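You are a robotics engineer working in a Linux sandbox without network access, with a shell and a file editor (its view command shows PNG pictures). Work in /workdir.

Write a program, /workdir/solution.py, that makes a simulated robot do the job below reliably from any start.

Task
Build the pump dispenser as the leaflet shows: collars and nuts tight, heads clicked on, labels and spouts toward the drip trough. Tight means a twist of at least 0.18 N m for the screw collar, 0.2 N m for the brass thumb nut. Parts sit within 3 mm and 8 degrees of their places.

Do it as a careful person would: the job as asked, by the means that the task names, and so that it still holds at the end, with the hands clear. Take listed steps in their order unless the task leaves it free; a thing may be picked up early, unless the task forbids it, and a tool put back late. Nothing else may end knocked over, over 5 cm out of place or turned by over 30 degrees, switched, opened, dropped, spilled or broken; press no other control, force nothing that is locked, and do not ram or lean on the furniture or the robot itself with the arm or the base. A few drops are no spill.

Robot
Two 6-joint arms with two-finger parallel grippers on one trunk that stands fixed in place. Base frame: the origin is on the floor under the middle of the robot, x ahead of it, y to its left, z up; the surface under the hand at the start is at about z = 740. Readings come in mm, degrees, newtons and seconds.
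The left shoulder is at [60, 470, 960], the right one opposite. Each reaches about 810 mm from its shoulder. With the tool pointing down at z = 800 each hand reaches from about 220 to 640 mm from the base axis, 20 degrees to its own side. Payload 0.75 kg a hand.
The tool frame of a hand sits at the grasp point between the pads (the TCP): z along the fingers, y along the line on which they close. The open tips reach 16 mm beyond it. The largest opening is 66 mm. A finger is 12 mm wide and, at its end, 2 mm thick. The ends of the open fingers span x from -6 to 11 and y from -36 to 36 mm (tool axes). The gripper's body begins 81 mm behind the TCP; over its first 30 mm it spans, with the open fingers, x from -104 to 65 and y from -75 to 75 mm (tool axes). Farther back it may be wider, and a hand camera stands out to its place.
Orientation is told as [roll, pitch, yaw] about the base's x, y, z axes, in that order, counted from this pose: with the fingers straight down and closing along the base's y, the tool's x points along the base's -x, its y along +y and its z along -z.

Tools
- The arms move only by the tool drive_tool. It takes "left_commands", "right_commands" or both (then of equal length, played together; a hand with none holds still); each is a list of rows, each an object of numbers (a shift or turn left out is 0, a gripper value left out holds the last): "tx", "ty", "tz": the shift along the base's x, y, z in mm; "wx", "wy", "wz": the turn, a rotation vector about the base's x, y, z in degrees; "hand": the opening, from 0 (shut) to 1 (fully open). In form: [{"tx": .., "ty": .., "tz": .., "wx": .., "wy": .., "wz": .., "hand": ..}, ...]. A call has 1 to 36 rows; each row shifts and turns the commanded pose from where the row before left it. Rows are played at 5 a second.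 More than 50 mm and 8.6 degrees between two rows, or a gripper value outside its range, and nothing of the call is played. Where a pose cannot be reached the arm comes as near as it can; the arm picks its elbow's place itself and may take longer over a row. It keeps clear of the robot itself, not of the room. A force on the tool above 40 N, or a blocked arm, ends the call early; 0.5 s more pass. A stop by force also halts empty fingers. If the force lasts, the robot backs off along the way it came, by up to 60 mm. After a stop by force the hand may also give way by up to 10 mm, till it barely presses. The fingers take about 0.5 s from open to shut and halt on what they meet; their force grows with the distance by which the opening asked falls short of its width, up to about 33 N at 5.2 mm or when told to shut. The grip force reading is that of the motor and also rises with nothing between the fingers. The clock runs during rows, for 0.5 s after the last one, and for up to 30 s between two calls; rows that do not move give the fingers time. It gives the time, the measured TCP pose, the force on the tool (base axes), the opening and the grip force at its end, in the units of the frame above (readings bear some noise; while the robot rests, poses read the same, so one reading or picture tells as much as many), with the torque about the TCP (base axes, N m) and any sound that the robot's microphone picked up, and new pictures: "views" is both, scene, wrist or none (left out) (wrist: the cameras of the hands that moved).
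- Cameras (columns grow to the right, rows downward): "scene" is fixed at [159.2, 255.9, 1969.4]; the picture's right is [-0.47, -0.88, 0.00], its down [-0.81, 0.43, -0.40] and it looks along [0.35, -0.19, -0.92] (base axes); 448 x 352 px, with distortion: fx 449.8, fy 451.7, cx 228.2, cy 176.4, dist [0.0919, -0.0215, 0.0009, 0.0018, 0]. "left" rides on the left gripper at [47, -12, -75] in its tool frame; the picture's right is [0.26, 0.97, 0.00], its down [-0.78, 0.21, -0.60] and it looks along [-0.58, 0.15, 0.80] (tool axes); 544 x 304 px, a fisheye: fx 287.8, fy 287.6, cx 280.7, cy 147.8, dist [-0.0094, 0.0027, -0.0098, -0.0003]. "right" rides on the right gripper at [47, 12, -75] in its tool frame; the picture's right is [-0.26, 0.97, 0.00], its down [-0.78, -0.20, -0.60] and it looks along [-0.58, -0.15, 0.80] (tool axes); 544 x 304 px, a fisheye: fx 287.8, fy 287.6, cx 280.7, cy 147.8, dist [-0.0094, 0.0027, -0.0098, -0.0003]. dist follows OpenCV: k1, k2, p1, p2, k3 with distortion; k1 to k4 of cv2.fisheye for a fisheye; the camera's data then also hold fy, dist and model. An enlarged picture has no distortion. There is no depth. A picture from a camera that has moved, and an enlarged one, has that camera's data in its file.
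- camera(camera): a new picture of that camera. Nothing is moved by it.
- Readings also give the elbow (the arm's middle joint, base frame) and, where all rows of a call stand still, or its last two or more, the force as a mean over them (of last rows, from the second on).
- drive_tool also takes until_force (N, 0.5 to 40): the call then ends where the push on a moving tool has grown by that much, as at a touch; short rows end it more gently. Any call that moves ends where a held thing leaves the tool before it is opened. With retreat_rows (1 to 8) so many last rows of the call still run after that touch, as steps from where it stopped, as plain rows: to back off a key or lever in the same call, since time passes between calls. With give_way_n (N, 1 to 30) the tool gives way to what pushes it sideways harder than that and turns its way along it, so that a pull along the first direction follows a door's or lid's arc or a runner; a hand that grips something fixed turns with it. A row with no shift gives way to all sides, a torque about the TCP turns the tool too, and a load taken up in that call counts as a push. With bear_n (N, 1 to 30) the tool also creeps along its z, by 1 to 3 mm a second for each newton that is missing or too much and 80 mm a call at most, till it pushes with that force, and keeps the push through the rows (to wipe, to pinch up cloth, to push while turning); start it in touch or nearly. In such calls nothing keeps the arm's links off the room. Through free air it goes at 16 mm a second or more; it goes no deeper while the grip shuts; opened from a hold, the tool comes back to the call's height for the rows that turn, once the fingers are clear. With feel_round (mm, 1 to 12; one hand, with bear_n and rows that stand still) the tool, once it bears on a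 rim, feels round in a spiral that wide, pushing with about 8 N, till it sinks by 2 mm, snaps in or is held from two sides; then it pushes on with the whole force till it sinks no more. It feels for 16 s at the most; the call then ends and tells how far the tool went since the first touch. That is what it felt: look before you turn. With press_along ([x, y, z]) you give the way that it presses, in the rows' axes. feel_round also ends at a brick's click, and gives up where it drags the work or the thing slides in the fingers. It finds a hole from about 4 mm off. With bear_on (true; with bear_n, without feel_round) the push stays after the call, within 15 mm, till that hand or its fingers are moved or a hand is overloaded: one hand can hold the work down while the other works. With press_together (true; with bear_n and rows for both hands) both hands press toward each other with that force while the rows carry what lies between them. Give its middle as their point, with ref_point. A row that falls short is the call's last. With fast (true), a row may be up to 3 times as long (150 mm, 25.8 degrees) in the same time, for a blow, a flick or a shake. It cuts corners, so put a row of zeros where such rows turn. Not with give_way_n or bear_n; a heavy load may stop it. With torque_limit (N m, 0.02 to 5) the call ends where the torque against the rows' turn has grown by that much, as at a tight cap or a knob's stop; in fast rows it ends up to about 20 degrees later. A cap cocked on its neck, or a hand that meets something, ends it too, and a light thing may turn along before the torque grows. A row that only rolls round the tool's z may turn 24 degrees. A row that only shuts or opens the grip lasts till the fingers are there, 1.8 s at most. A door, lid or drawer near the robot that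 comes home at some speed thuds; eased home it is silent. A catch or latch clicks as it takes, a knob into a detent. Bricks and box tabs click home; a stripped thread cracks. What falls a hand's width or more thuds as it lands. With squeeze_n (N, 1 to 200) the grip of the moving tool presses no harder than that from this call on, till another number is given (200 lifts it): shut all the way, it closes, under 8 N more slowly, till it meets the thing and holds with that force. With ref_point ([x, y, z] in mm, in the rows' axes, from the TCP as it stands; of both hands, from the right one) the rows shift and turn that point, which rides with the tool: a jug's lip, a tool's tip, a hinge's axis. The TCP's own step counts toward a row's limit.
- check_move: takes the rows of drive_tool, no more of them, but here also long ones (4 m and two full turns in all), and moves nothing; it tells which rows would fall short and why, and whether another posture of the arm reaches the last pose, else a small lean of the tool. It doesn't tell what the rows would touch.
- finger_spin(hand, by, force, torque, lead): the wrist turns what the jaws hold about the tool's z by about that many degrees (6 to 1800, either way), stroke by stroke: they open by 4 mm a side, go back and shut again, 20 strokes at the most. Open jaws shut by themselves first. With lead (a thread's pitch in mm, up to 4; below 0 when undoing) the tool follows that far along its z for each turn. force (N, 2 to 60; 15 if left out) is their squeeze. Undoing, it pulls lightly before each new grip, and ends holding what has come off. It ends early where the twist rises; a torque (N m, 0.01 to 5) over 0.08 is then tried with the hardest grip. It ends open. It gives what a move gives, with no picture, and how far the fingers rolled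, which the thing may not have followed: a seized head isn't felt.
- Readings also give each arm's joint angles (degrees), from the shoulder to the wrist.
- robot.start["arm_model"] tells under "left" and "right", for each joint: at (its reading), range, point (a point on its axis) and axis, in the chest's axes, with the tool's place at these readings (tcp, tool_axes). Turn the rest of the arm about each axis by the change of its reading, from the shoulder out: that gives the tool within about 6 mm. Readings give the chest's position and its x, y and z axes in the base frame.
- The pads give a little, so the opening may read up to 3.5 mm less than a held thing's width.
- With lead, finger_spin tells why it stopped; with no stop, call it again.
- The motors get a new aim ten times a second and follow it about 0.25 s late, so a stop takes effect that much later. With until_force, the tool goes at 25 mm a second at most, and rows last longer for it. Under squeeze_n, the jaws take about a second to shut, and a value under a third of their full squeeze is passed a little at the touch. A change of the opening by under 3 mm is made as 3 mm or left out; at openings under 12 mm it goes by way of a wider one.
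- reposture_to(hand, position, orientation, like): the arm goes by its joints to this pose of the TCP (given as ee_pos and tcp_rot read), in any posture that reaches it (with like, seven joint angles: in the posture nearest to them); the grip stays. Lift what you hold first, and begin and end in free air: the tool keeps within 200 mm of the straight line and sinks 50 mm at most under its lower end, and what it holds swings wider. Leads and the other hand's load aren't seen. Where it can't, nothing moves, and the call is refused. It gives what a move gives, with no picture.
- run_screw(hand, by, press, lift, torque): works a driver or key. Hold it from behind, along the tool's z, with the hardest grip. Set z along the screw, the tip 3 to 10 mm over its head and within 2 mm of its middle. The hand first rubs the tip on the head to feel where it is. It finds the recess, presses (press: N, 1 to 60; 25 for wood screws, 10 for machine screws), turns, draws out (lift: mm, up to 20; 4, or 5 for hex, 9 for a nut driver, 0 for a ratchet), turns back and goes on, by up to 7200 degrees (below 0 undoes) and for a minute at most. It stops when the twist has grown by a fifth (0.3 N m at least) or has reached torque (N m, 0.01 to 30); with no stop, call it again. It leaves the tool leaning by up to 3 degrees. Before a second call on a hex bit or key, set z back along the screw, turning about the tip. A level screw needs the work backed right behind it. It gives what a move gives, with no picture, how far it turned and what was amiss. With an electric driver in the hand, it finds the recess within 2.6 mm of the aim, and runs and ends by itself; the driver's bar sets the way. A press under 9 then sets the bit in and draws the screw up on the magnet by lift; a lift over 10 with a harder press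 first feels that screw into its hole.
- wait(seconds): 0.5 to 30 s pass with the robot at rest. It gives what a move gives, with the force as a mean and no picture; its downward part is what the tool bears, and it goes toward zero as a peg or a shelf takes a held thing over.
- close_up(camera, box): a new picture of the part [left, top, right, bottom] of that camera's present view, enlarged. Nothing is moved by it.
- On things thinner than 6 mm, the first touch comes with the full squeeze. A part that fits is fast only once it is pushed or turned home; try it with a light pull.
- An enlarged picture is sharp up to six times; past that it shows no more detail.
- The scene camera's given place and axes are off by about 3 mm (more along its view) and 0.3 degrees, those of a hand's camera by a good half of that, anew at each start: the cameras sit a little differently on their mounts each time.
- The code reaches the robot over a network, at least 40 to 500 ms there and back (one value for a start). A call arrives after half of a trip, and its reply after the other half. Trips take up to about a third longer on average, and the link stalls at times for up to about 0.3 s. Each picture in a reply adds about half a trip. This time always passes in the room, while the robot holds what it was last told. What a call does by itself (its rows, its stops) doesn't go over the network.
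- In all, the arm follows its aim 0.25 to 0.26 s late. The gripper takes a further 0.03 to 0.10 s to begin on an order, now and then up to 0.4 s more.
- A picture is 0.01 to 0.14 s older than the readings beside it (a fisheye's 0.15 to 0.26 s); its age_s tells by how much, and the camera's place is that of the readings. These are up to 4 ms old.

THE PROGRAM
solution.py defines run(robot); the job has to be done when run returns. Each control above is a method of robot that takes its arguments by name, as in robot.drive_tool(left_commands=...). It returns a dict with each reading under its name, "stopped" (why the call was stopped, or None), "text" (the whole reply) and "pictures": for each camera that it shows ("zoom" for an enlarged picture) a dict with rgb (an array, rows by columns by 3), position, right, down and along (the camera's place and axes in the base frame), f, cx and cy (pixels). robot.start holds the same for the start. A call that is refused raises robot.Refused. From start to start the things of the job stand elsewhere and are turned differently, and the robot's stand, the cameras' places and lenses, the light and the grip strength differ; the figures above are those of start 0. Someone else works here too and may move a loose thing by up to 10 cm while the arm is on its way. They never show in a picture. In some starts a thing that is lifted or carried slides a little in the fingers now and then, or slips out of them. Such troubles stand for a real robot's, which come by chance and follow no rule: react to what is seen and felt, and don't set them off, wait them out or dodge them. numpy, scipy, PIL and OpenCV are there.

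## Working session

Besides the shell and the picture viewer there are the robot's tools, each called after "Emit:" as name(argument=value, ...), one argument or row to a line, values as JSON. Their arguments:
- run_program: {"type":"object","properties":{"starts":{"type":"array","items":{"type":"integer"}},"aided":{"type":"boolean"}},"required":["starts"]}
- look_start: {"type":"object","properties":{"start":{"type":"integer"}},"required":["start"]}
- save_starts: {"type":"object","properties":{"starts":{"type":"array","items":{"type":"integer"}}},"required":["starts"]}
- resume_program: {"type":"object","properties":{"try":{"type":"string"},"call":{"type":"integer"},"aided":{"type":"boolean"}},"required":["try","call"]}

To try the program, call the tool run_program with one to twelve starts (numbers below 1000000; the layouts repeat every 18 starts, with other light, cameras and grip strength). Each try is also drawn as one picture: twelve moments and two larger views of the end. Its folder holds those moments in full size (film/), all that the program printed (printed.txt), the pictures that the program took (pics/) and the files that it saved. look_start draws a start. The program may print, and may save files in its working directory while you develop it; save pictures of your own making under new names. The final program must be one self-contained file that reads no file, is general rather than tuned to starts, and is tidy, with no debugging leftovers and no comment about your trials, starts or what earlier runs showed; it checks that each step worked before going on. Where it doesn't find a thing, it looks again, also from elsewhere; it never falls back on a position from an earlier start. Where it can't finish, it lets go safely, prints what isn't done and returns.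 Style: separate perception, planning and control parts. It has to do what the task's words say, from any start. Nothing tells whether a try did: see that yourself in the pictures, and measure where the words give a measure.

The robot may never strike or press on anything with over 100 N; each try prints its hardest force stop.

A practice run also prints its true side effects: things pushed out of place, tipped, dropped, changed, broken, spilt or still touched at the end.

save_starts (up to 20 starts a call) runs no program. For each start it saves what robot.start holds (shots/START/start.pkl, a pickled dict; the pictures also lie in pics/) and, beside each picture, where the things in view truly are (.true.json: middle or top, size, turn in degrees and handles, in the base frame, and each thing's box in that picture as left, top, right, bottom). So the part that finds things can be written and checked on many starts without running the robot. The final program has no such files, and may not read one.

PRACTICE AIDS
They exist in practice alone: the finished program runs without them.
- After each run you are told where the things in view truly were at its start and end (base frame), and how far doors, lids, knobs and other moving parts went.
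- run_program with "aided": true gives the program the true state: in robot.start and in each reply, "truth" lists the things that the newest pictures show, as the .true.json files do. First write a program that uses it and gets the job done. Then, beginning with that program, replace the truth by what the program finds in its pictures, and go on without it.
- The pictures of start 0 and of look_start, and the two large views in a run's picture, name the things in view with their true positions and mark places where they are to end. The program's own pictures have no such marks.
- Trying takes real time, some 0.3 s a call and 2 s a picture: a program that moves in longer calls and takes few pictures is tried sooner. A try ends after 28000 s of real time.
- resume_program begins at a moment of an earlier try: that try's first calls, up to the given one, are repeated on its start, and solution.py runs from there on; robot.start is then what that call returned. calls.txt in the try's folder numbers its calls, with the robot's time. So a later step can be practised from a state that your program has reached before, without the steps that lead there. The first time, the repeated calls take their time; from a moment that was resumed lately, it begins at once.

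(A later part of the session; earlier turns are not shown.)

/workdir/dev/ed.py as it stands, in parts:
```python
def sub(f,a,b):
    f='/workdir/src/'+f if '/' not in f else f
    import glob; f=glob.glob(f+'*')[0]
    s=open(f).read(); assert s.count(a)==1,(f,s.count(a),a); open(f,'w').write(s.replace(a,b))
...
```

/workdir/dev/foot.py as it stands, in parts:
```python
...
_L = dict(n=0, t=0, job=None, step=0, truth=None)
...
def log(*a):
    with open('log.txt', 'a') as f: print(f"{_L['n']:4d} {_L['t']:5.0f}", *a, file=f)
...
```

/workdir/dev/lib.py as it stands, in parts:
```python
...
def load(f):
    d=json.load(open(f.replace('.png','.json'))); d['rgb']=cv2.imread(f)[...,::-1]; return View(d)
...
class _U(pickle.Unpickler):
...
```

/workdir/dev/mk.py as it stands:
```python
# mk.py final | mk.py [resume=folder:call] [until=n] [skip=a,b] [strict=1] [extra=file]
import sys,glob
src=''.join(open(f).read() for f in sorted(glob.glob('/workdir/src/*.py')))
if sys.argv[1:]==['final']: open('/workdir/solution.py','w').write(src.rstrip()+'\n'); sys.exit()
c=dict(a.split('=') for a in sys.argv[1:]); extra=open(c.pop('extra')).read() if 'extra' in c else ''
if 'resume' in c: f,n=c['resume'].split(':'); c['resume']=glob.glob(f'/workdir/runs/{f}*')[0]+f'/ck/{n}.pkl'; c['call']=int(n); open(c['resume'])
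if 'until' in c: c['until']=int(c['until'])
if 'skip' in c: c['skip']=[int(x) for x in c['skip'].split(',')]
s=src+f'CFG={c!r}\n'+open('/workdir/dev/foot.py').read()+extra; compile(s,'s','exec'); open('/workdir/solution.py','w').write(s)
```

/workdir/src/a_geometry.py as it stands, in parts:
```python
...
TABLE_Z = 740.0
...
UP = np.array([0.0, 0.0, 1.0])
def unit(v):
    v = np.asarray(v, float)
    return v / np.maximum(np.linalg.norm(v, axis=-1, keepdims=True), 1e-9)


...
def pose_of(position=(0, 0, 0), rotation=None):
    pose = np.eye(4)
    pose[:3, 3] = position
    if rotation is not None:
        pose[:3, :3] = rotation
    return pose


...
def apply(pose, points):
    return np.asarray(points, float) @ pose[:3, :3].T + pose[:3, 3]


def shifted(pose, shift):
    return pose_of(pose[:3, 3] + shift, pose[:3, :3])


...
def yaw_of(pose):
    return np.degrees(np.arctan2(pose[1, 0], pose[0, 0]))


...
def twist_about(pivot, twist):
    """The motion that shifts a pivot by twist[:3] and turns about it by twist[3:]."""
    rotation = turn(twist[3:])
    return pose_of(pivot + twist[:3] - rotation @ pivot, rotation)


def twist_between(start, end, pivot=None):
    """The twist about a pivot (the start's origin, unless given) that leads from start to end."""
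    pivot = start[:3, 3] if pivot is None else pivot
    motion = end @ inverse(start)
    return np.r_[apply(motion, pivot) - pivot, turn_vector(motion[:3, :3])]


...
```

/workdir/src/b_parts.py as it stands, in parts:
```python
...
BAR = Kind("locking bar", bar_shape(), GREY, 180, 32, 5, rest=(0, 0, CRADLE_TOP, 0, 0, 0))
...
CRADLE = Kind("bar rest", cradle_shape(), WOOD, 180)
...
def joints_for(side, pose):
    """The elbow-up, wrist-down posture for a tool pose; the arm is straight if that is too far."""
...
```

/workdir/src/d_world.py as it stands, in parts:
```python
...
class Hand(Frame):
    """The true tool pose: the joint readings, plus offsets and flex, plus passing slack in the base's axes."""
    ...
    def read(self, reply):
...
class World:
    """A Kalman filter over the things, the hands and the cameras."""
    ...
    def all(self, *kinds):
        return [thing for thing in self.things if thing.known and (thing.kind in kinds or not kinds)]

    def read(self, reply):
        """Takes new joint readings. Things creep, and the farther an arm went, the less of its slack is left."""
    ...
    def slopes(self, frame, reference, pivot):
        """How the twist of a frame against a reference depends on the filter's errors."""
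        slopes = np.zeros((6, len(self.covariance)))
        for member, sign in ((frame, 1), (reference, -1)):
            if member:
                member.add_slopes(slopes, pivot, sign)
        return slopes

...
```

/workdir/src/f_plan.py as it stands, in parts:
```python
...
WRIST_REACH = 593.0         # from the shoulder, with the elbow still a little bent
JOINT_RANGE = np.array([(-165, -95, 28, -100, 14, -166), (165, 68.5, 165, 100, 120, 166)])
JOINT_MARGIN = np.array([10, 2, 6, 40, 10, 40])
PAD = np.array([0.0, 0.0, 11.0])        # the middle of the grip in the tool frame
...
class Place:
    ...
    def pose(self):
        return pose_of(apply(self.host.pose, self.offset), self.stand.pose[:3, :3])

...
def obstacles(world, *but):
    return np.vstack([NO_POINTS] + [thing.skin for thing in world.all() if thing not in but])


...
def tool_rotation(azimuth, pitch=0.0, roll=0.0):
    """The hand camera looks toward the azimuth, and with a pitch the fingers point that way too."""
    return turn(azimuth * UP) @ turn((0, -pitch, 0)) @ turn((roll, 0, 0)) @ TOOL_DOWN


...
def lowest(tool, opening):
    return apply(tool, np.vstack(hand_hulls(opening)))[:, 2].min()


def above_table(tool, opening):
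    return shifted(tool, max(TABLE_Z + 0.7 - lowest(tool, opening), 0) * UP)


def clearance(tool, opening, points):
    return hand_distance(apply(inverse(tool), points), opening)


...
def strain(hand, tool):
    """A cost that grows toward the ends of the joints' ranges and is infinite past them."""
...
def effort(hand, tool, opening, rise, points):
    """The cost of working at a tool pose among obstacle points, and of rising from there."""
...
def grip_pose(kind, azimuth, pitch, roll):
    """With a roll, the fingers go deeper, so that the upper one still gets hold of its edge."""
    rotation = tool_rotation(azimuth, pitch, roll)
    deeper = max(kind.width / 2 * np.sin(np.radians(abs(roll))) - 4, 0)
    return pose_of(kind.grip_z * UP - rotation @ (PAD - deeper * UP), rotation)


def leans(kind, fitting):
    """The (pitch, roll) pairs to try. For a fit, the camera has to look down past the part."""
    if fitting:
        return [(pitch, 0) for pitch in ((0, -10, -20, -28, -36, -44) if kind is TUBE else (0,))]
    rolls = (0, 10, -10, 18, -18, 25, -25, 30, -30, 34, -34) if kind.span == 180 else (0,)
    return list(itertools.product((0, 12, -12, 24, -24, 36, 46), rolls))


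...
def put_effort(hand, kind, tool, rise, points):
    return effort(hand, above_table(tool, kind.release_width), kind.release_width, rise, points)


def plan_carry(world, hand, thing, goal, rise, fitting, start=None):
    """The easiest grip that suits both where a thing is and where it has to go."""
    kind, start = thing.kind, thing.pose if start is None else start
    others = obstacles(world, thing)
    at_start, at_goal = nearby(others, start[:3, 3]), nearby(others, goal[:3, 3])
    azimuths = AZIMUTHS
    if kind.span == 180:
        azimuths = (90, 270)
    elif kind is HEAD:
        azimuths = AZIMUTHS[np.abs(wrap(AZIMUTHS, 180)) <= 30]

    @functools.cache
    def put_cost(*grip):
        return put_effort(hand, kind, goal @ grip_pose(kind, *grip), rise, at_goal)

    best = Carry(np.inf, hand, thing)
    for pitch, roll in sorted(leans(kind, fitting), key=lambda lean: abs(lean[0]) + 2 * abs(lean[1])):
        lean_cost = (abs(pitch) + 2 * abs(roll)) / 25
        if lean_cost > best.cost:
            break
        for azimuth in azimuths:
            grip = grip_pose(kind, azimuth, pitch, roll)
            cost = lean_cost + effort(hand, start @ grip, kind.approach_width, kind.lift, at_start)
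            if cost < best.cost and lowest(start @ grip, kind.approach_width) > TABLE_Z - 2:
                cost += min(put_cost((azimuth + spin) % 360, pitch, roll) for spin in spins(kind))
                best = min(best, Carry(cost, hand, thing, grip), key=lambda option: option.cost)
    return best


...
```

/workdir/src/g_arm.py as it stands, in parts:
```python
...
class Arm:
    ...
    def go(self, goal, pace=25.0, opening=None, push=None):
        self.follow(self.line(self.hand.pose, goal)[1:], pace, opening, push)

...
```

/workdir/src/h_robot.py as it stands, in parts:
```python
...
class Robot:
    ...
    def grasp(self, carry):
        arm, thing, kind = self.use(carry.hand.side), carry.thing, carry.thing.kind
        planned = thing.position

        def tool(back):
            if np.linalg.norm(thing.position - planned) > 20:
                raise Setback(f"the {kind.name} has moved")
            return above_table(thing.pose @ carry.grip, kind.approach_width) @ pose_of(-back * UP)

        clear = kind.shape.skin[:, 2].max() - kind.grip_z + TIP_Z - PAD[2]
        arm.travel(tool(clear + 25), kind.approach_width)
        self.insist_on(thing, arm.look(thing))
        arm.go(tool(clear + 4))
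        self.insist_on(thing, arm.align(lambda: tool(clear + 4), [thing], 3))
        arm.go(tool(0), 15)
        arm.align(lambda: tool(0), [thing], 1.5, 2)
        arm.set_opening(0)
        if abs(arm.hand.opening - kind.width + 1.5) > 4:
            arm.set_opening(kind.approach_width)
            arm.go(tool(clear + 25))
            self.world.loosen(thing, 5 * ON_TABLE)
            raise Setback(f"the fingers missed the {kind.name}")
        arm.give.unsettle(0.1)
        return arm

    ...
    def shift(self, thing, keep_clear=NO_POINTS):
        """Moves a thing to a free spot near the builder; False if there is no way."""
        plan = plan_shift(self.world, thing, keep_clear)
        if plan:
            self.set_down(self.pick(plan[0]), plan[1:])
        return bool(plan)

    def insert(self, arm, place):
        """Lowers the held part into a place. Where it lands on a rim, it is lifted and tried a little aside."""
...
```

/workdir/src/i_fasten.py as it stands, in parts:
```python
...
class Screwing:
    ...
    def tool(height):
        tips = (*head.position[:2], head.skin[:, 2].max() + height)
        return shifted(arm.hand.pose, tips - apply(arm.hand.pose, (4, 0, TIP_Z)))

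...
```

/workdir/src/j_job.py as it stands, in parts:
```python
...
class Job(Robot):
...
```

View /workdir/view/a.png

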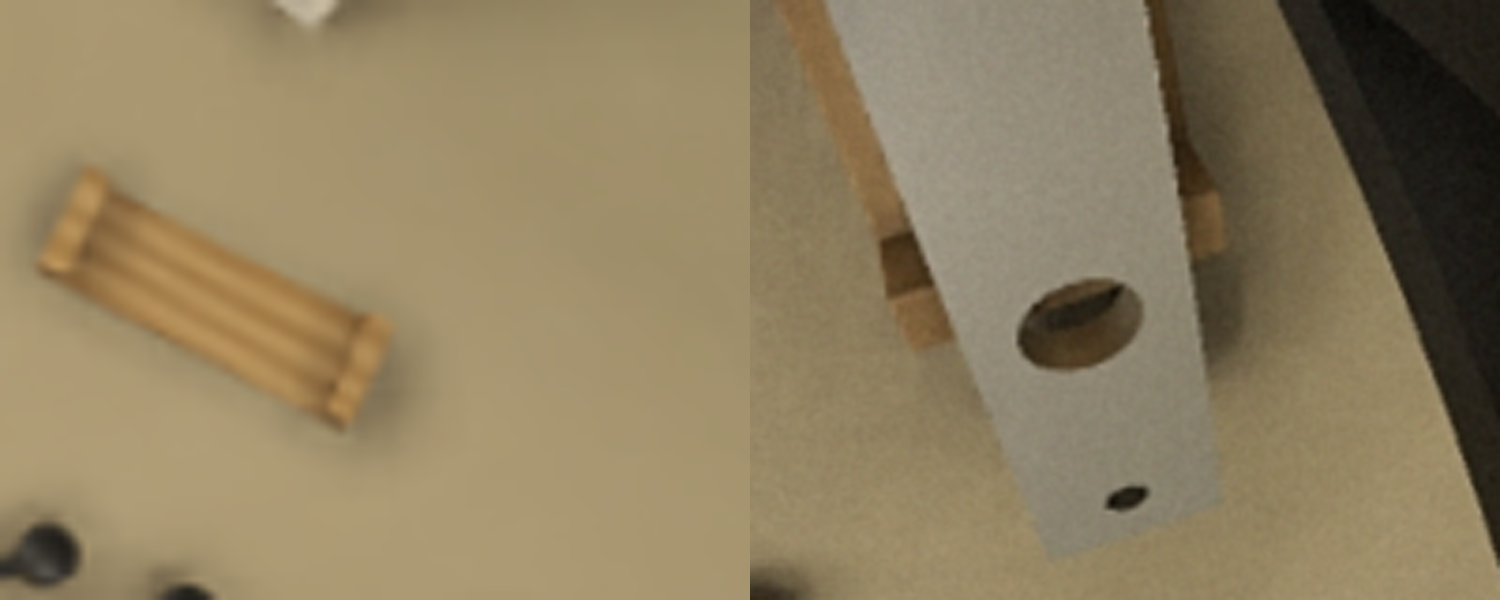

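```bash
cd /workdir && cat dev/ed.py; python - <<'E'
import pickle
s=pickle.load(open('shots/15/start.pkl','rb'))
for j in s['arm_model']['right']['joints'] if 'joints' in s['arm_model']['right'] else s['arm_model']['right'].items(): print(j)
E
cat src/c_view.py
```

```text
def sub(f,a,b):
    f='/workdir/src/'+f if '/' not in f else f
    import glob; f=glob.glob(f+'*')[0]
    s=open(f).read(); assert s.count(a)==1,(f,s.count(a),a); open(f,'w').write(s.replace(a,b))
def between(f,a,b,new):
    import glob; f=glob.glob('/workdir/src/'+f+'*')[0]
    s=open(f).read(); assert s.count(a)==1,(f,s.count(a),a); i=s.index(a); j=s.index(b,i+1) if b else len(s); open(f,'w').write(s[:i]+new+s[j:])
('at', [61.22, 21.24, 0.0, 61.49, 0.15, 98.55, 60.82])
('range', [[-175.0, 175.0], [-104.0, 70.0], [0.0, 0.0], [2.0, 178.0], [-175.0, 175.0], [-105.0, 126.0], [-175.0, 175.0]])
('point', [[60.0, -470.0, -48.0], [60.0, -470.0, 0.0], [60.0, -470.0, 0.0], [139.0, -326.1, 258.0], [234.5, -152.2, 283.3], [282.3, -65.2, 296.0], [280.9, -67.2, 191.3]])
('axis', [[0.0, 0.0, 1.0], [-0.8765, 0.4814, 0.0], [0.0, 0.0, 0.0], [-0.8765, 0.4814, 0.0], [0.4775, 0.8695, 0.1265], [-0.8767, 0.4811, 0.0026], [-0.0131, -0.0184, -0.9997]])
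('slides', [False, False, False, False, False, False, False])
('tcp', [279.8, -68.9, 96.3])
('tool_axes', [[-0.9999, -0.0066, 0.0124], [-0.0068, 0.9998, -0.0183], [-0.0123, -0.0184, -0.9998]])
# ======================================================================================
# Perception: pictures and edge matching
# ======================================================================================

class View:
    """A picture with its lens. Points and rays are in the camera's own frame."""

    def __init__(self, picture):
        self.rgb = np.ascontiguousarray(picture["rgb"], np.uint8)
        axes = np.column_stack([picture[name] for name in ("right", "down", "along")])
        self.pose = pose_of(picture["position"], Rotation.from_matrix(axes).as_matrix())
        self.focal = np.array([picture["f"], picture.get("fy", picture["f"])])
        self.centre = np.array([picture["cx"], picture["cy"]])
        self.fisheye = picture.get("model") == "fisheye"
        self.distortion = np.array(picture.get("dist", np.zeros(5)), float)
        self.size = np.array(self.rgb.shape[1::-1])
        self.hidden = np.zeros(self.rgb.shape[:2], bool)
        lab = cv2.cvtColor(self.rgb.astype(np.float32) / 255, cv2.COLOR_RGB2Lab)
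        self.lab = cv2.GaussianBlur(lab, (0, 0), 0.7)
        self.maps = None

    def crop(self, pixels, border):
        """The part of the view around some pixels."""
        low = np.clip(pixels.min(0) - border, 0, self.size - 16).astype(int)
        high = np.clip(pixels.max(0) + border, low + 16, self.size).astype(int)
        part = copy.copy(self)
        part.rgb, part.lab, part.hidden = (np.ascontiguousarray(layer[low[1]:high[1], low[0]:high[0]])
                                           for layer in (self.rgb, self.lab, self.hidden))
        part.centre, part.size, part.maps = self.centre - low, high - low, None
        return part

    def cover(self, hulls):
        """A mask of the pixels that convex point sets cover."""
        mask = np.zeros(self.hidden.shape, np.uint8)
        for hull in hulls:
            points = ((hull[:, None] + hull[None]) / 2).reshape(-1, 3) if self.fisheye else hull
            points = points[points[:, 2] > (-20 if self.fisheye else 20)]
            if len(points):
                pixels = np.clip(np.round(self.project(points)), -9000, 9000).astype(np.int32)
                cv2.fillConvexPoly(mask, cv2.convexHull(pixels), 1)
        return mask

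    def project(self, points):
        x, y, z = np.moveaxis(np.asarray(points, float), -1, 0)
        k = self.distortion
        if self.fisheye:
            off_axis = np.hypot(x, y) + 1e-9
            angle = np.arctan2(off_axis, z)
            r2 = np.minimum(angle, 1.3) ** 2
            scale = angle * (1 + r2 * (k[0] + r2 * (k[1] + r2 * (k[2] + r2 * k[3])))) / off_axis
            u, v = x * scale, y * scale
        else:
            x, y = x / np.maximum(z, 1), y / np.maximum(z, 1)
            r2 = np.minimum(x * x + y * y, 1.5)
            scale = 1 + r2 * (k[0] + r2 * (k[1] + r2 * k[4]))
            u = x * scale + 2 * k[2] * x * y + k[3] * (r2 + 2 * x * x)
            v = y * scale + k[2] * (r2 + 2 * y * y) + 2 * k[3] * x * y
        return np.stack([u, v], axis=-1) * self.focal + self.centre

    def shows(self, pixels, border=4):
        """Which pixels lie in the picture and are not covered by the robot."""
        inside = np.all((pixels >= border) & (pixels < self.size - 1 - border), axis=-1)
        return inside & ~self.pick(self.hidden, pixels)

    def pick(self, layer, pixels):
        whole = np.clip(np.round(pixels), 0, self.size - 1).astype(int)
        return layer[whole[..., 1], whole[..., 0]]

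    def sample(self, pixels):
        """Lab colours at a two-dimensional array of pixels."""
        return cv2.remap(self.lab, pixels.astype(np.float32), None, cv2.INTER_LINEAR,
                         borderMode=cv2.BORDER_REPLICATE)


@dataclass
class Outline:
    """The edge points of some bodies that a view shows."""
    points: np.ndarray      # in the bodies' common frame
    pixels: np.ndarray
    normals: np.ndarray     # across the edge, in the picture
    polarity: np.ndarray    # +1 or -1 where it gets brighter or darker along the normal, else 0
    owner: np.ndarray       # which body
    index: np.ndarray       # which of that body's points

    def __len__(self):
        return len(self.points)

    def only(self, chosen):
        return Outline(*(values[chosen] for values in vars(self).values()))


def in_sight(eye, points, screens):
    """Which points none of the (shape, pose) screens hides from the eye."""
    distance = np.linalg.norm(points - eye, axis=1)
    rays, free = unit(points - eye), np.ones(len(points), bool)
    for shape, pose in screens:
        middle = apply(pose, shape.middle) - eye
        near = free & (middle @ middle - (rays @ middle) ** 2 < shape.radius ** 2)
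        if near.any():
            depth = shape.depth(apply(inverse(pose), eye), rays[near] @ pose[:3, :3])
            free[near] = depth > distance[near] - 0.3
    return free


def outline(view, camera, bodies, screens=()):
    """Projects the edges of (shape, pose) bodies, leaving out what bodies or screens cover."""
    eye, to_camera, columns = camera[:3, 3], inverse(camera), []
    for number, (shape, pose) in enumerate(bodies):
        local_eye = apply(inverse(pose), eye)
        points, across = shape.edges(local_eye)
        polarity = np.zeros(len(points))
        if shape.dark:
            for side in (-1, 1):
                rays = unit(points + side * 0.8 * across - local_eye)
                polarity -= side * np.isfinite(shape.depth(local_eye, rays))
        pixels, ahead, beside = (view.project(apply(to_camera @ pose, points + step))
                                 for step in (0, 0.3 * shape.tangents, 0.3 * across))
        normals = unit((ahead - pixels)[:, ::-1] * (1, -1))
        normals *= np.sign(np.sum(normals * (beside - pixels), axis=1, keepdims=True))
        index = np.flatnonzero(view.shows(pixels) & ((polarity != 0) | (not shape.dark)))
        columns.append((apply(pose, points[index]), pixels[index], normals[index], polarity[index],
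                        np.full(len(index), number), index))
    seen = Outline(*(np.concatenate(column) for column in zip(*columns)))
    return seen.only(in_sight(eye, seen.points, [*bodies, *screens]))


def find_edges(view, seen, reach):
    """For each outline point: the offset to the best edge along its normal, and its clarity."""
    steps = np.arange(-np.ceil(reach) - 2, np.ceil(reach) + 3)
    line = seen.pixels[:, None] + steps[None, :, None] * seen.normals[:, None]
    along = seen.normals[:, None, ::-1] * (1, -1)
    profile = sum(view.sample(line + side * along) for side in (-1.5, 0, 1.5)) / 3
    slope = (profile[:, 2:] - profile[:, :-2]) / 2
    polarity = seen.polarity[:, None]
    strength = np.where(polarity == 0, np.linalg.norm(slope, axis=2), polarity * slope[..., 0] / 1.5)
    before, peak, after = strength[:, :-2], strength[:, 1:-1], strength[:, 2:]
    offsets = steps[2:-2] + 0.5 * (before - after) / np.minimum(before - 2 * peak + after, -1e-6)
    clarity = np.where((peak >= before) & (peak > after), np.clip((peak - 0.5) / (np.abs(peak) + 0.7), 0, 1), 0)
    best = np.argmax(clarity * np.exp(-(steps[2:-2] / reach) ** 2), axis=1)
    rows = np.arange(len(seen))
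    return np.clip(offsets[rows, best], -reach - 1, reach + 1), clarity[rows, best]


@dataclass
class Match:
    """How bodies have to move to lie on a picture's edges."""
    motion: np.ndarray
    pivot: np.ndarray
    information: np.ndarray     # inverse covariance of the twist about the pivot
    pull: np.ndarray            # information times the twist that the edges alone ask for
    seen: Outline
    agreement: np.ndarray       # 0 to 1 for each point

    @property
    def quality(self):
        return self.agreement.sum() / (len(self.seen) + 3)


def edge_slopes(view, camera, seen, pivot):
    """By how many pixels each edge point moves along its normal for each unit of twist."""
    to_camera = inverse(camera)
    slopes = np.column_stack([
        np.sum((view.project(apply(to_camera, seen.points + 0.1 * axis)) - seen.pixels) * seen.normals, 1) * 10
        for axis in np.eye(3)])
    return np.c_[slopes, np.radians(np.cross(seen.points - pivot, slopes))]


def refine(view, camera, bodies, pivot, covariance, screens=(), twist=None, reaches=(6, 4, 3, 2, 2)):
    """Moves the bodies onto the nearest edges; the covariance tells how far they may be off."""
    prior = np.linalg.inv(covariance)
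    twist = np.zeros(6) if twist is None else np.array(twist, float)
    for reach in reaches:
        motion = twist_about(pivot, twist)
        seen = outline(view, camera, [(shape, motion @ pose) for shape, pose in bodies], screens)
        if len(seen) < 6:
            return Match(motion, pivot, np.zeros((6, 6)), np.zeros(6), seen, np.zeros(len(seen)))
        offsets, clarity = find_edges(view, seen, reach)
        slopes = edge_slopes(view, camera, seen, pivot + twist[:3])
        step = np.zeros(6)
        for scale in (0.8, 0.5, 0.35):
            weights = clarity / (1 + ((offsets - slopes @ step) / (scale * reach)) ** 2) ** 2
            information = slopes.T @ (weights[:, None] * slopes)
            step = np.linalg.solve(information + prior, slopes.T @ (weights * offsets) - prior @ twist)
        twist += step
    agreement = np.minimum(2 * clarity, 1) * np.exp(-((offsets - slopes @ step) / 1.2) ** 2)
    return Match(twist_about(pivot, twist), pivot, information, (information + prior) @ twist, seen, agreement)


DIRECTIONS = 12


def edge_maps(view):
    """How clearly each pixel lies near an edge of each direction: any edge, then dark to bright."""
    if view.maps is None:
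        du, dv = (cv2.Sobel(view.lab, cv2.CV_32F, *order, scale=1 / 8) for order in ((1, 0), (0, 1)))
        uu, vv, uv = (du * du).sum(2), (dv * dv).sum(2), (du * dv).sum(2)
        strength = np.sqrt(np.hypot(uu - vv, 2 * uv))
        crest = strength / (cv2.dilate(strength, np.ones((5, 5))) + 1e-3)
        clarity = np.clip((strength - 0.5) / (strength + 0.7), 0, 1) * crest
        angle, light_angle = 0.5 * np.arctan2(2 * uv, uu - vv), np.arctan2(dv[..., 0], du[..., 0])
        light = np.hypot(du[..., 0], dv[..., 0])
        light = light / (light + 3) * crest
        steps = (np.arange(2 * DIRECTIONS) * np.pi / DIRECTIONS).astype(np.float32)
        layers = [clarity * np.square(np.square(np.square(np.cos(angle - a)))) for a in steps[:DIRECTIONS]]
        layers += [light * np.square(np.square(np.maximum(np.cos(light_angle - a), 0))) for a in steps]
        view.maps = np.stack([np.pad(np.where(view.hidden, np.float32(0.1),
                                              cv2.blur(cv2.dilate(layer, np.ones((3, 3))), (3, 3))),
                                     1, constant_values=0.1) for layer in layers])
    return view.maps


def search(view, camera, bodies, pivot, spans, variants=(np.zeros(6),), screens=(), keep=3):
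    """Tries each variant twist with all shares (-1 to 1) of the two span twists; gives the best."""
    maps, to_camera, found = edge_maps(view), inverse(camera), []
    for variant in variants:
        motion = twist_about(pivot, variant)
        seen = outline(view, camera, [(shape, motion @ pose) for shape, pose in bodies], screens)
        if len(seen) < 8:
            continue
        seen = seen.only(np.unique(np.linspace(0, len(seen) - 1, 350).astype(int)))
        flows = [10 * (view.project(apply(to_camera @ twist_about(pivot, span / 10), seen.points)) - seen.pixels)
                 for span in spans]
        counts = [int(np.clip(np.median(np.linalg.norm(flow, axis=1)) / 2, 1, 35)) for flow in flows]
        a, b = np.meshgrid(*(np.linspace(-1, 1, 2 * count + 1, dtype=np.float32) for count in counts))
        u, v = (np.clip(seen.pixels[:, i] + 1.5 + a[..., None] * flows[0][:, i] + b[..., None] * flows[1][:, i],
                        0, view.size[i] + 1).astype(int) for i in (0, 1))
        facing = seen.normals * np.where(seen.polarity < 0, -1, 1)[:, None]
        layer = np.round(np.arctan2(facing[:, 1], facing[:, 0]) * DIRECTIONS / np.pi).astype(int)
        layer = np.where(seen.polarity == 0, layer % DIRECTIONS, DIRECTIONS + layer % (2 * DIRECTIONS))
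        score = maps[layer, v, u].sum(2) / np.float32(len(seen) + 5)
        for i, j in np.argwhere((score >= cv2.dilate(score, np.ones((5, 5)))) & (score > 0.8 * score.max())):
            found.append((score[i, j], variant + a[i, j] * spans[0] + b[i, j] * spans[1]))
    return [twist for _, twist in sorted(found, key=lambda item: -item[0])[:keep]]


def match(view, camera, bodies, pivot, covariance, spans, variants=(np.zeros(6),), screens=(), keep=3):
    """A wide search, then the best of the refined candidates."""
    twists = search(view, camera, bodies, pivot, np.array(spans, float), variants, screens, keep)
    return max((refine(view, camera, bodies, pivot, covariance, screens, twist) for twist in twists or [None]),
               key=lambda result: result.quality)


def fit(view, camera, bodies, screens, seen, pivot, covariance):
    """Matches bodies, searching as widely as the covariance of their twist calls for."""
    root = np.linalg.cholesky(covariance)
    _, spread, directions = np.linalg.svd(edge_slopes(view, camera, seen, pivot) @ root, full_matrices=False)
    spread, directions = spread / np.sqrt(len(seen)), directions @ root.T
    if spread[0] < 1.2:
        return refine(view, camera, bodies, pivot, covariance, screens, reaches=(4, 3, 2))
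    counts = np.minimum(np.round(spread[2:4] * 0.8), (4, 2)).astype(int)
    shares = itertools.product(*(2.5 * np.arange(-count, count + 1) / (count + 0.5) for count in counts))
    variants = [np.array(share) @ directions[2:4] for share in shares]
    part = view.crop(seen.pixels, 6 * spread[0] + 12)
    return match(part, camera, bodies, pivot, covariance, 3 * directions[:2], variants, screens, 2 + counts[1])
```

```bash
cd /workdir && python - <<'E'
import sys; sys.path.insert(0,'dev')
from ed import *
sub('f_plan',"(165, 68.5, 165, 100, 120, 166)","(165, 69.3, 165, 100, 120, 166)")
sub('f_plan','''def clearance(tool''','''def roll_of(tool):
    """By how much the line between the pads slopes."""
    return np.degrees(np.arcsin(np.clip(tool[2, 1], -1, 1)))


def levelled(tool):
    """The tool pose, rolled back until neither finger hangs much lower than the other."""
    excess = roll_of(tool) - np.clip(roll_of(tool), -10, 10)
    return twist_about(apply(tool, PAD), np.r_[0, 0, 0, excess * unit(np.cross(UP, tool[:3, 1]))]) @ tool


def grasp_width(kind, tool):
    """The opening just before the fingers shut; with a roll it is less, to keep the lower finger up."""
    return max(kind.approach_width - abs(roll_of(tool)) / 2.5, kind.width + 8)


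def clearance(tool''')
sub('f_plan',"25, -25, 30, -30, 34, -34)","25, -25, 30, -30, 34, -34, 38, -38)")
sub('f_plan',"effort(hand, above_table(tool, kind.release_width)","effort(hand, above_table(levelled(tool), kind.release_width)")
sub('f_plan','''            cost = lean_cost + effort(hand, start @ grip, kind.approach_width, kind.lift, at_start)
            if cost < best.cost and lowest(start @ grip, kind.approach_width) > TABLE_Z - 2:''','''            opening = grasp_width(kind, start @ grip)
            cost = lean_cost + effort(hand, start @ grip, opening, kind.lift, at_start)
            if cost < best.cost and lowest(start @ grip, opening) > TABLE_Z - 2:''')
sub('f_plan',"others = obstacles(world, thing)\n    at_start","others = obstacles(world, thing, *(world.all(CRADLE) if kind is BAR else ()))\n    at_start")
sub('h_robot',"        planned = thing.position\n","        planned, opening = thing.position, grasp_width(kind, thing.pose @ carry.grip)\n")
sub('h_robot',"above_table(thing.pose @ carry.grip, kind.approach_width)","above_table(thing.pose @ carry.grip, opening)")
sub('h_robot',"arm.go(tool(0), 15)\n","arm.go(tool(0), 15, opening)\n")
E
cat > dev/x3.py <<'E'
def _bar(s):
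    b=s.world.all(BAR)[0]; log('shift', s.shift(b), [(t['centre'],t['yaw'],t['tilt']) for t in _L['truth'] if 'bar' in t['name']], b.position)
Job.steps=lambda s:[s.take_stock,lambda:_bar(s)]
E
python dev/mk.py extra=dev/x3.py strict=1 until=5; (OMP_NUM_THREADS=1 python dev/fake.py 15 > /tmp/a.txt & OMP_NUM_THREADS=1 python dev/fake.py 10; wait; cat /tmp/a.txt) | cut -c1-1500
```

```text
== 10  o  o  L:sham(0.3 t0)  >  L:cond(0.3 t0)  >  L:trou(0.2 t0)  >  DRAG left c4.3 y-0 t32 [-192.   85.]  L:trou(5.5 t0)   ! ['stand 1.3']  o ! ['stand -2.4']  L:sham(0.4 t0)    o  o  L:cond(0.3 t0)    o  o  L:body(0.4 t0)    o  L:tube(2.2 t0)    L:tube(2.3 t0)    L:tube(3.1 t10)    R:coll(0.3 t0)  >  R:coll(0.3 t0)  >  R:coll(1.3 t12)  >  L:coll(1.4 t0)    L:coll(1.4 t0)    L:coll(1.4 t0)    R:bar(2.9 t25) ! ['stand 3.0']  >  L:bar(2.1 t0)    R:nut(0.3 t0)  >  R:nut(0.3 t0)  >  L:nut(1.3 t0)    L:nut(1.4 t0)    R:head(0.9 t12)  >  R:head(1.6 t24)  >  R:head(1.5 t12)  >  L:head(1.0 t0)    L:head(1.2 t0)    L:head(2.7 t0)  
   sim 833s calls 386 cpu 29s
== 15  o  o  L:sham(0.3 t0)  >  L:cond(0.3 t0)  >  L:trou(0.6 t0)  >  R:coll(0.2 t0)  >  DRAG left c4.3 y-1 t24 [-180.    0.]  DRAG left c2.0 y-4 t8 [ 0. 90.]  L:trou(6.8 t0)   ! ['stand 1.3']  o ! ['stand -2.4']  L:sham(0.4 t0)    o  o  L:cond(0.3 t0)    o  o  L:body(0.4 t0)    o  L:tube(2.1 t0)    L:tube(2.1 t0)    L:tube(2.2 t0)    R:coll(0.3 t0)  >  R:coll(0.3 t0)  >  L:coll(1.4 t0)    L:coll(1.4 t0) ! ['stand 2.2']    L:coll(1.4 t0)   SETBACK no locking bar can be taken to its place

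   sim 519s calls 242 cpu 22s
```

Emit:
run_program(
  starts=[51,10],
  aided=true,
)

```text
start 51: the program ran to its end; ended at 36 s after 18 calls; force stops 0; side effects: none; picture: runs/018_start51/film.png
truly, at the start (base frame, mm): dispenser stand middle [580.0, 83.0, 812.0], turned -90.0 degrees; drip trough middle [462.0, 54.0, 749.0], turned -106.0 degrees; shampoo flask middle [381.0, 250.0, 793.0], turned -71.0 degrees; dip tube middle [558.0, 380.0, 821.0], turned -98.0 degrees; conditioner flask middle [431.0, 319.0, 793.0], turned -101.0 degrees; dip tube middle [550.0, 320.0, 821.0], turned -98.0 degrees; body wash flask middle [400.0, 429.0, 793.0], turned -85.0 degrees; dip tube middle [541.0, 261.0, 821.0], turned -98.0 degrees; locking bar middle [714.0, -240.0, 762.0], turned -67.0 degrees; screw collar middle [330.0, -43.0, 748.0], turned -84.0 degrees; pump head middle [526.0, -157.0, 751.0], turned -81.0 degrees; screw collar middle [362.0, -136.0, 748.0], turned -110.0 degrees; pump head middle [435.0, -146.0, 751.0], turned -63.0 degrees; screw collar middle [434.0, -264.0, 748.0], turned -119.0 degrees; pump head middle [572.0, -216.0, 751.0], turned -77.0 degrees; brass thumb nut middle [580.0, -323.0, 747.0], turned -115.0 degrees
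truly, at the end (base frame, mm): dispenser stand middle [580.0, 83.0, 812.0], turned -90.0 degrees; drip trough middle [462.0, 54.0, 749.0], turned -106.0 degrees; shampoo flask middle [381.0, 250.0, 793.0], turned -71.0 degrees; dip tube middle [558.0, 380.0, 821.0], turned -98.0 degrees; conditioner flask middle [431.0, 319.0, 793.0], turned -101.0 degrees; dip tube middle [550.0, 320.0, 821.0], turned -98.0 degrees; body wash flask middle [400.0, 429.0, 793.0], turned -85.0 degrees; dip tube middle [541.0, 261.0, 821.0], turned -98.0 degrees; locking bar middle [714.0, -240.0, 762.0], turned -67.0 degrees; screw collar middle [330.0, -43.0, 748.0], turned -84.0 degrees; pump head middle [526.0, -157.0, 751.0], turned -81.0 degrees; screw collar middle [362.0, -136.0, 748.0], turned -110.0 degrees; pump head middle [435.0, -146.0, 751.0], turned -63.0 degrees; screw collar middle [434.0, -264.0, 748.0], turned -119.0 degrees; pump head middle [572.0, -216.0, 751.0], turned -77.0 degrees; brass thumb nut middle [580.0, -323.0, 747.0], turned -115.0 degrees

start 10: the program ran to its end; ended at 52 s after 31 calls; force stops 0; side effects: ds bar is still touched; picture: runs/018_start10/film.png
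truly, at the start (base frame, mm): dispenser stand middle [596.0, 97.0, 812.0], turned -105.0 degrees; drip trough middle [413.0, 89.0, 749.0], turned -82.0 degrees; shampoo flask middle [333.0, 155.0, 793.0], turned -57.0 degrees; dip tube middle [569.0, 437.0, 821.0], turned -70.0 degrees; conditioner flask middle [348.0, 287.0, 793.0], turned -89.0 degrees; dip tube middle [589.0, 381.0, 821.0], turned -70.0 degrees; body wash flask middle [452.0, 372.0, 793.0], turned -101.0 degrees; dip tube middle [609.0, 324.0, 821.0], turned -70.0 degrees; locking bar middle [683.0, -215.0, 762.0], turned -79.0 degrees; screw collar middle [389.0, -48.0, 748.0], turned -110.0 degrees; pump head middle [463.0, -69.0, 751.0], turned -76.0 degrees; screw collar middle [426.0, -161.0, 748.0], turned -114.0 degrees; pump head middle [569.0, -98.0, 751.0], turned -105.0 degrees; screw collar middle [493.0, -273.0, 748.0], turned -84.0 degrees; pump head middle [579.0, -184.0, 751.0], turned -48.0 degrees; brass thumb nut middle [437.0, -313.0, 747.0], turned -57.0 degrees
truly, at the end (base frame, mm): dispenser stand middle [596.0, 97.0, 812.0], turned -105.0 degrees; drip trough middle [413.0, 89.0, 749.0], turned -82.0 degrees; shampoo flask middle [333.0, 155.0, 793.0], turned -57.0 degrees; dip tube middle [569.0, 437.0, 821.0], turned -70.0 degrees; conditioner flask middle [348.0, 287.0, 793.0], turned -89.0 degrees; dip tube middle [589.0, 381.0, 821.0], turned -70.0 degrees; body wash flask middle [452.0, 372.0, 793.0], turned -101.0 degrees; dip tube middle [609.0, 324.0, 821.0], turned -70.0 degrees; locking bar middle [285.0, -7.0, 773.0], turned -79.0 degrees; screw collar middle [389.0, -48.0, 748.0], turned -110.0 degrees; pump head middle [463.0, -69.0, 751.0],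 turned -76.0 degrees; screw collar middle [426.0, -161.0, 748.0], turned -114.0 degrees; pump head middle [569.0, -98.0, 751.0], turned -105.0 degrees; screw collar middle [493.0, -273.0, 748.0], turned -84.0 degrees; pump head middle [579.0, -184.0, 751.0], turned -48.0 degrees; brass thumb nut middle [437.0, -313.0, 747.0], turned -57.0 degrees
FAILED Setback('the right arm stopped: out of reach')
```

```bash
cd /workdir && dev/lg 018_start10 18 99 300; dev/ov 018_start10 2 640 23 27 f10 f11; cat > /tmp/t.py <<'E'
exec(open('/workdir/dev/lib.py').read())
class U2(_U): pass
job,_,_,_=_U(open(glob.glob('/workdir/runs/018_start51/ck/[0-9]*.pkl')[0].rsplit('/',1)[0]+'/18.pkl','rb')).load()
w=job.world; b=w.all(BAR)[0]; h=w.hands['right']; print(b.position,yaw_of(b.pose))
for az in (90,270):
  for roll in (30,34,38,-30,-34,-38):
    t=b.pose@grip_pose(BAR,az,0,roll); o=grasp_width(BAR,t)
    print(az,roll,joints_for('right',t),round(strain(h,t),1),round(strain(h,shifted(t,25*UP)),1),o,round(lowest(t,o),1),round(clearance(t,o,obstacles(w,b,*w.all(CRADLE))),1), round(roll_of(levelled(t))))
E
python /tmp/t.py
```

```text
  18    26   look 2.2s  stand 0.71 d8.3/4.8 | rac74 tro59 bar76 lea97 tub73 col83
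  18    26   mount [-0.5 -0.3  1.2 -0.   0.   0. ]
  18    26 STEP 1 ck
  18    26 PICK right bar [ 680. -217.  758.] cost 2.6 tilt 25
  19    32   move l 337 err [-0.5 -1.4  0.2 -0.2 -0.5 -0.1]  
  20    36   move r 450 err [-0.1  2.7  0.2  0.1  0.  -0.1]  
  21    37   move r 19 err [ 0.9 -1.7  0.9  0.1 -0.  -0. ]  
  22    37   look 0.4s  bar 0.92 d4.5/0.4 | sta48 lea92
  23    40   move r 21 err [-0.1 -0.2  0.  -0.1  0.1  0.2]  
  24    40   look 0.1s  bar 0.93 d0.2/0.1 | sta70 lea95
  25    42   move r 12 err [-0.6 -0.4  0.5  0.1  0.2  0.2]  
  26    42   look 0.1s  bar 0.91 d0.3/0.1 | sta73 lea85
  27    43   opening 0 31.2 32.7
  28    44   move r 17 err [-1.8 -2.  -8.7 -0.6  0.6 -0. ]  
  29    50   move r 447 err [-2.5  1.6  3.6  0.4  0.4  0.5]  
  30    50   look 0.6s  bar 0.91 d0.3/1.3 | sta64 tro85 sha87 con46 lea87 col27 hea85
  31    52   > drive_tool  right hand out of reach, approached as far as the arm can: row 3 (row 3: the arm would meet the robot's body; short by 7.0 mm and 1.0 degrees)
  31    52 SETBACK the right arm stopped: out of reach
  31    52 GAVE UP
  31    52 END left [-1.8 -0.  -0.3  4.   1.1  0.7  0.  -0.1 -0.2  0.   0.   0. ] right [ 0.6 -0.1 -0.4 -1.5  0.4 -1.1  0.   0.4  0.1  0.6  0.9 -0. ]
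[ 714.81 -236.35  758.  ] 23.268598786736316
90 30 [ 20.11  80.04  11.23  -1.81 118.65 -93.6 ] inf inf 42.01045972298655 744.3 57.8 10
90 34 [ 20.16  80.62  11.23  -2.07 122.07 -93.67] inf inf 40.410459792235336 743.0 47.4 10
90 38 [ 20.2   81.23  11.23  -2.33 125.45 -93.77] inf inf 40 741.7 37.4 10
90 -30 [ 19.01  68.41  35.63   2.94  46.04 -95.74] 1.3 0.8 41.989541100487685 744.3 38.8 -10
90 -34 [ 18.92  64.99  44.29   4.04  36.83 -96.85] 0.6 0.4 40.389541169815644 743.0 33.2 -10
90 -38 [ 18.84  62.8   50.69   5.67  28.68 -98.48] 0.6 0.5 40 741.6 28.7 -10
270 30 [19.01 68.41 35.63  2.94 46.04 84.26] 1.2 0.7 41.989541100487685 744.3 38.8 10
270 34 [18.92 64.99 44.29  4.04 36.83 83.15] 0.5 0.4 40.389541169815644 743.0 33.2 10
270 38 [18.84 62.8  50.69  5.67 28.68 81.52] 0.5 0.4 40 741.6 28.7 10
270 -30 [ 20.11  80.04  11.23  -1.81 118.65  86.4 ] inf inf 42.01045972298655 744.3 64.9 -10
270 -34 [ 20.16  80.62  11.23  -2.07 122.07  86.33] inf inf 40.410459792235336 743.0 57.7 -10
270 -38 [ 20.2   81.23  11.23  -2.33 125.45  86.23] inf inf 40 741.6 55.4 -10
```

View /workdir/view/a.png

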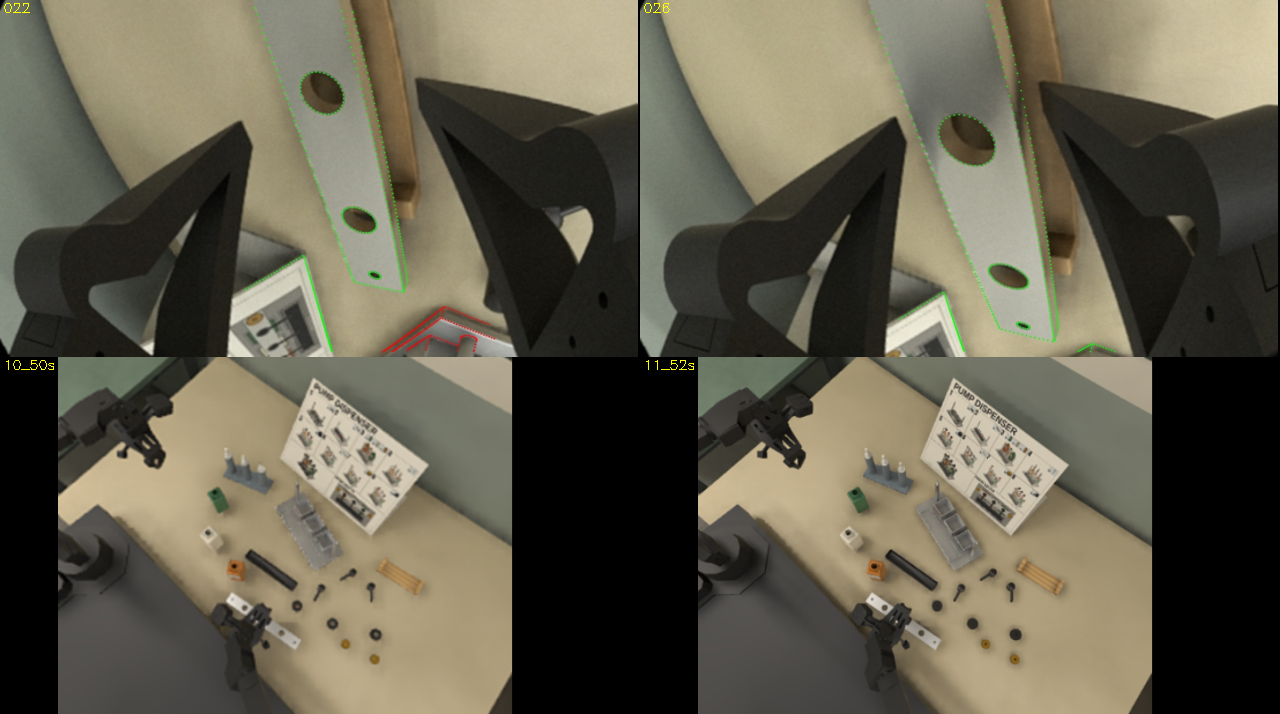

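```bash
cd /workdir && cat > dev/x4.py <<'E'
def run(robot):
    hand = Hand(World(robot.start), 'right', robot.start); P0 = hand.reading; out = []
    def ok(P):
        hi = pose_of((330, -100, 950), P[:3, :3]); hi2 = shifted(P, (80, 0, 60))
        rows = [dict(zip(Arm.ROW_KEYS, twist_between(a, b).tolist())) for a, b in ((P0, hi), (hi, hi2), (hi2, P))]
        t = robot.check_move(right_commands=rows)['text']; return t
    for y in (0, -150):
        for az, pitch, roll in ((90, 0, 0), (0, 0, 0), (170, 0, 0), (90, 0, -25), (0, 25, 0), (0, 45, 0)):
            for z in (760, 860):
                s = ''
                for x in (320, 290, 260, 230, 200):
                    t = ok(pose_of((x, y, z), tool_rotation(az, pitch, roll)))
                    s += 'B' if 'body' in t else 'x' if 'short by' in t else '.'
                    if 'body' in t and not out: out.append(t)
                log(y, az, pitch, roll, z, s)
    log(out, t)
E
python dev/mk.py extra=dev/x4.py
```

```text
(no output)
```

Emit:
resume_program(
  try="018_start10",
  call=1,
)

```text
start 10: the program crashed; ended at 1 s after 0 calls; force stops 0; side effects: none; picture: runs/019_start10/film.png
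truly, at the start (base frame, mm): dispenser stand middle [596.0, 97.0, 812.0], turned -105.0 degrees; drip trough middle [413.0, 89.0, 749.0], turned -82.0 degrees; shampoo flask middle [333.0, 155.0, 793.0], turned -57.0 degrees; dip tube middle [569.0, 437.0, 821.0], turned -70.0 degrees; conditioner flask middle [348.0, 287.0, 793.0], turned -89.0 degrees; dip tube middle [589.0, 381.0, 821.0], turned -70.0 degrees; body wash flask middle [452.0, 372.0, 793.0], turned -101.0 degrees; dip tube middle [609.0, 324.0, 821.0], turned -70.0 degrees; locking bar middle [683.0, -215.0, 762.0], turned -79.0 degrees; screw collar middle [389.0, -48.0, 748.0], turned -110.0 degrees; pump head middle [463.0, -69.0, 751.0], turned -76.0 degrees; screw collar middle [426.0, -161.0, 748.0], turned -114.0 degrees; pump head middle [569.0, -98.0, 751.0], turned -105.0 degrees; screw collar middle [493.0, -273.0, 748.0], turned -84.0 degrees; pump head middle [579.0, -184.0, 751.0], turned -48.0 degrees; brass thumb nut middle [437.0, -313.0, 747.0], turned -57.0 degrees
truly, at the end (base frame, mm): dispenser stand middle [596.0, 97.0, 812.0], turned -105.0 degrees; drip trough middle [413.0, 89.0, 749.0], turned -82.0 degrees; shampoo flask middle [333.0, 155.0, 793.0], turned -57.0 degrees; dip tube middle [569.0, 437.0, 821.0], turned -70.0 degrees; conditioner flask middle [348.0, 287.0, 793.0], turned -89.0 degrees; dip tube middle [589.0, 381.0, 821.0], turned -70.0 degrees; body wash flask middle [452.0, 372.0, 793.0], turned -101.0 degrees; dip tube middle [609.0, 324.0, 821.0], turned -70.0 degrees; locking bar middle [683.0, -215.0, 762.0], turned -79.0 degrees; screw collar middle [389.0, -48.0, 748.0], turned -110.0 degrees; pump head middle [463.0, -69.0, 751.0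], turned -76.0 degrees; screw collar middle [426.0, -161.0, 748.0], turned -114.0 degrees; pump head middle [569.0, -98.0, 751.0], turned -105.0 degrees; screw collar middle [493.0, -273.0, 748.0], turned -84.0 degrees; pump head middle [579.0, -184.0, 751.0], turned -48.0 degrees; brass thumb nut middle [437.0, -313.0, 747.0], turned -57.0 degrees
Traceback (most recent call last):
  File "solution.py", line 2357, in run
    hand = Hand(World(robot.start), 'right', robot.start); P0 = hand.reading; out = []
                ~~~~~^^^^^^^^^^^^^
  File "solution.py", line 912, in __init__
    self.hands = {side: Hand(self, side, start) for side in SIDES}
                        ~~~~^^^^^^^^^^^^^^^^^^^
  File "solution.py", line 866, in __init__
    mount = inverse(self.reading) @ View(start["pictures"][side]).pose
                                         ~~~~~~~~~~~~~~~~~^^^^^^
KeyError: 'left'
```

```bash
cd /workdir && cut -c12-700 runs/019*/log.txt
```

```text
cut: 'runs/019*/log.txt': No such file or directory
```

```bash
cd /workdir && sed -i "s/hand = Hand(World(robot.start), 'right', robot.start); P0 = hand.reading/P0 = pose_of(robot.start['right_ee_pos'], Rotation.from_euler('xyz', robot.start['right_tcp_rot'], degrees=True).as_matrix() @ TOOL_DOWN)/" dev/x4.py && python dev/mk.py extra=dev/x4.py
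```

```text
(no output)
```

Emit:
resume_program(
  try="018_start10",
  call=1,
)

```text
start 10: the program ran to its end; ended at 8 s after 120 calls; force stops 0; side effects: none; picture: runs/020_start10/film.png
truly, at the start (base frame, mm): dispenser stand middle [596.0, 97.0, 812.0], turned -105.0 degrees; drip trough middle [413.0, 89.0, 749.0], turned -82.0 degrees; shampoo flask middle [333.0, 155.0, 793.0], turned -57.0 degrees; dip tube middle [569.0, 437.0, 821.0], turned -70.0 degrees; conditioner flask middle [348.0, 287.0, 793.0], turned -89.0 degrees; dip tube middle [589.0, 381.0, 821.0], turned -70.0 degrees; body wash flask middle [452.0, 372.0, 793.0], turned -101.0 degrees; dip tube middle [609.0, 324.0, 821.0], turned -70.0 degrees; locking bar middle [683.0, -215.0, 762.0], turned -79.0 degrees; screw collar middle [389.0, -48.0, 748.0], turned -110.0 degrees; pump head middle [463.0, -69.0, 751.0], turned -76.0 degrees; screw collar middle [426.0, -161.0, 748.0], turned -114.0 degrees; pump head middle [569.0, -98.0, 751.0], turned -105.0 degrees; screw collar middle [493.0, -273.0, 748.0], turned -84.0 degrees; pump head middle [579.0, -184.0, 751.0], turned -48.0 degrees; brass thumb nut middle [437.0, -313.0, 747.0], turned -57.0 degrees
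truly, at the end (base frame, mm): dispenser stand middle [596.0, 97.0, 812.0], turned -105.0 degrees; drip trough middle [413.0, 89.0, 749.0], turned -82.0 degrees; shampoo flask middle [333.0, 155.0, 793.0], turned -57.0 degrees; dip tube middle [569.0, 437.0, 821.0], turned -70.0 degrees; conditioner flask middle [348.0, 287.0, 793.0], turned -89.0 degrees; dip tube middle [589.0, 381.0, 821.0], turned -70.0 degrees; body wash flask middle [452.0, 372.0, 793.0], turned -101.0 degrees; dip tube middle [609.0, 324.0, 821.0], turned -70.0 degrees; locking bar middle [683.0, -215.0, 762.0], turned -79.0 degrees; screw collar middle [389.0, -48.0, 748.0], turned -110.0 degrees; pump head middle [463.0, -69.0, 751.0], turned -76.0 degrees; screw collar middle [426.0, -161.0, 748.0], turned -114.0 degrees; pump head middle [569.0, -98.0, 751.0], turned -105.0 degrees; screw collar middle [493.0, -273.0, 748.0], turned -84.0 degrees; pump head middle [579.0, -184.0, 751.0], turned -48.0 degrees; brass thumb nut middle [437.0, -313.0, 747.0], turned -57.0 degrees
```

```bash
cd /workdir && cut -c12-700 runs/020*/log.txt | paste - - | cut -c1-900
```

```text
0 90 0 0 760 ...BB	0 90 0 0 860 .....
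0 0 0 0 760 ....B	0 0 0 0 860 .....
0 170 0 0 760 ....B	0 170 0 0 860 x....
0 90 0 -25 760 ..BBB	0 90 0 -25 860 .....
0 0 25 0 760 ..BBB	0 0 25 0 860 .....
0 0 45 0 760 ..BBB	0 0 45 0 860 .....
-150 90 0 0 760 ...BB	-150 90 0 0 860 .....
-150 0 0 0 760 ....B	-150 0 0 0 860 .....
-150 170 0 0 760 ....B	-150 170 0 0 860 .....
-150 90 0 -25 760 ..BBB	-150 90 0 -25 860 .....
-150 0 25 0 760 ..BBB	-150 0 25 0 860 .....
-150 0 45 0 760 ..BBB	-150 0 45 0 860 .....
["right hand would fall short: row 3 (row 3: the arm would meet the robot's body; short by 9.0 mm and 0.0 degrees; no clear posture reaches the last pose from here; it does with the tool turned by [-11.0, 11.0, 0.0] degrees about the base axes)"] every row is in reach	
```

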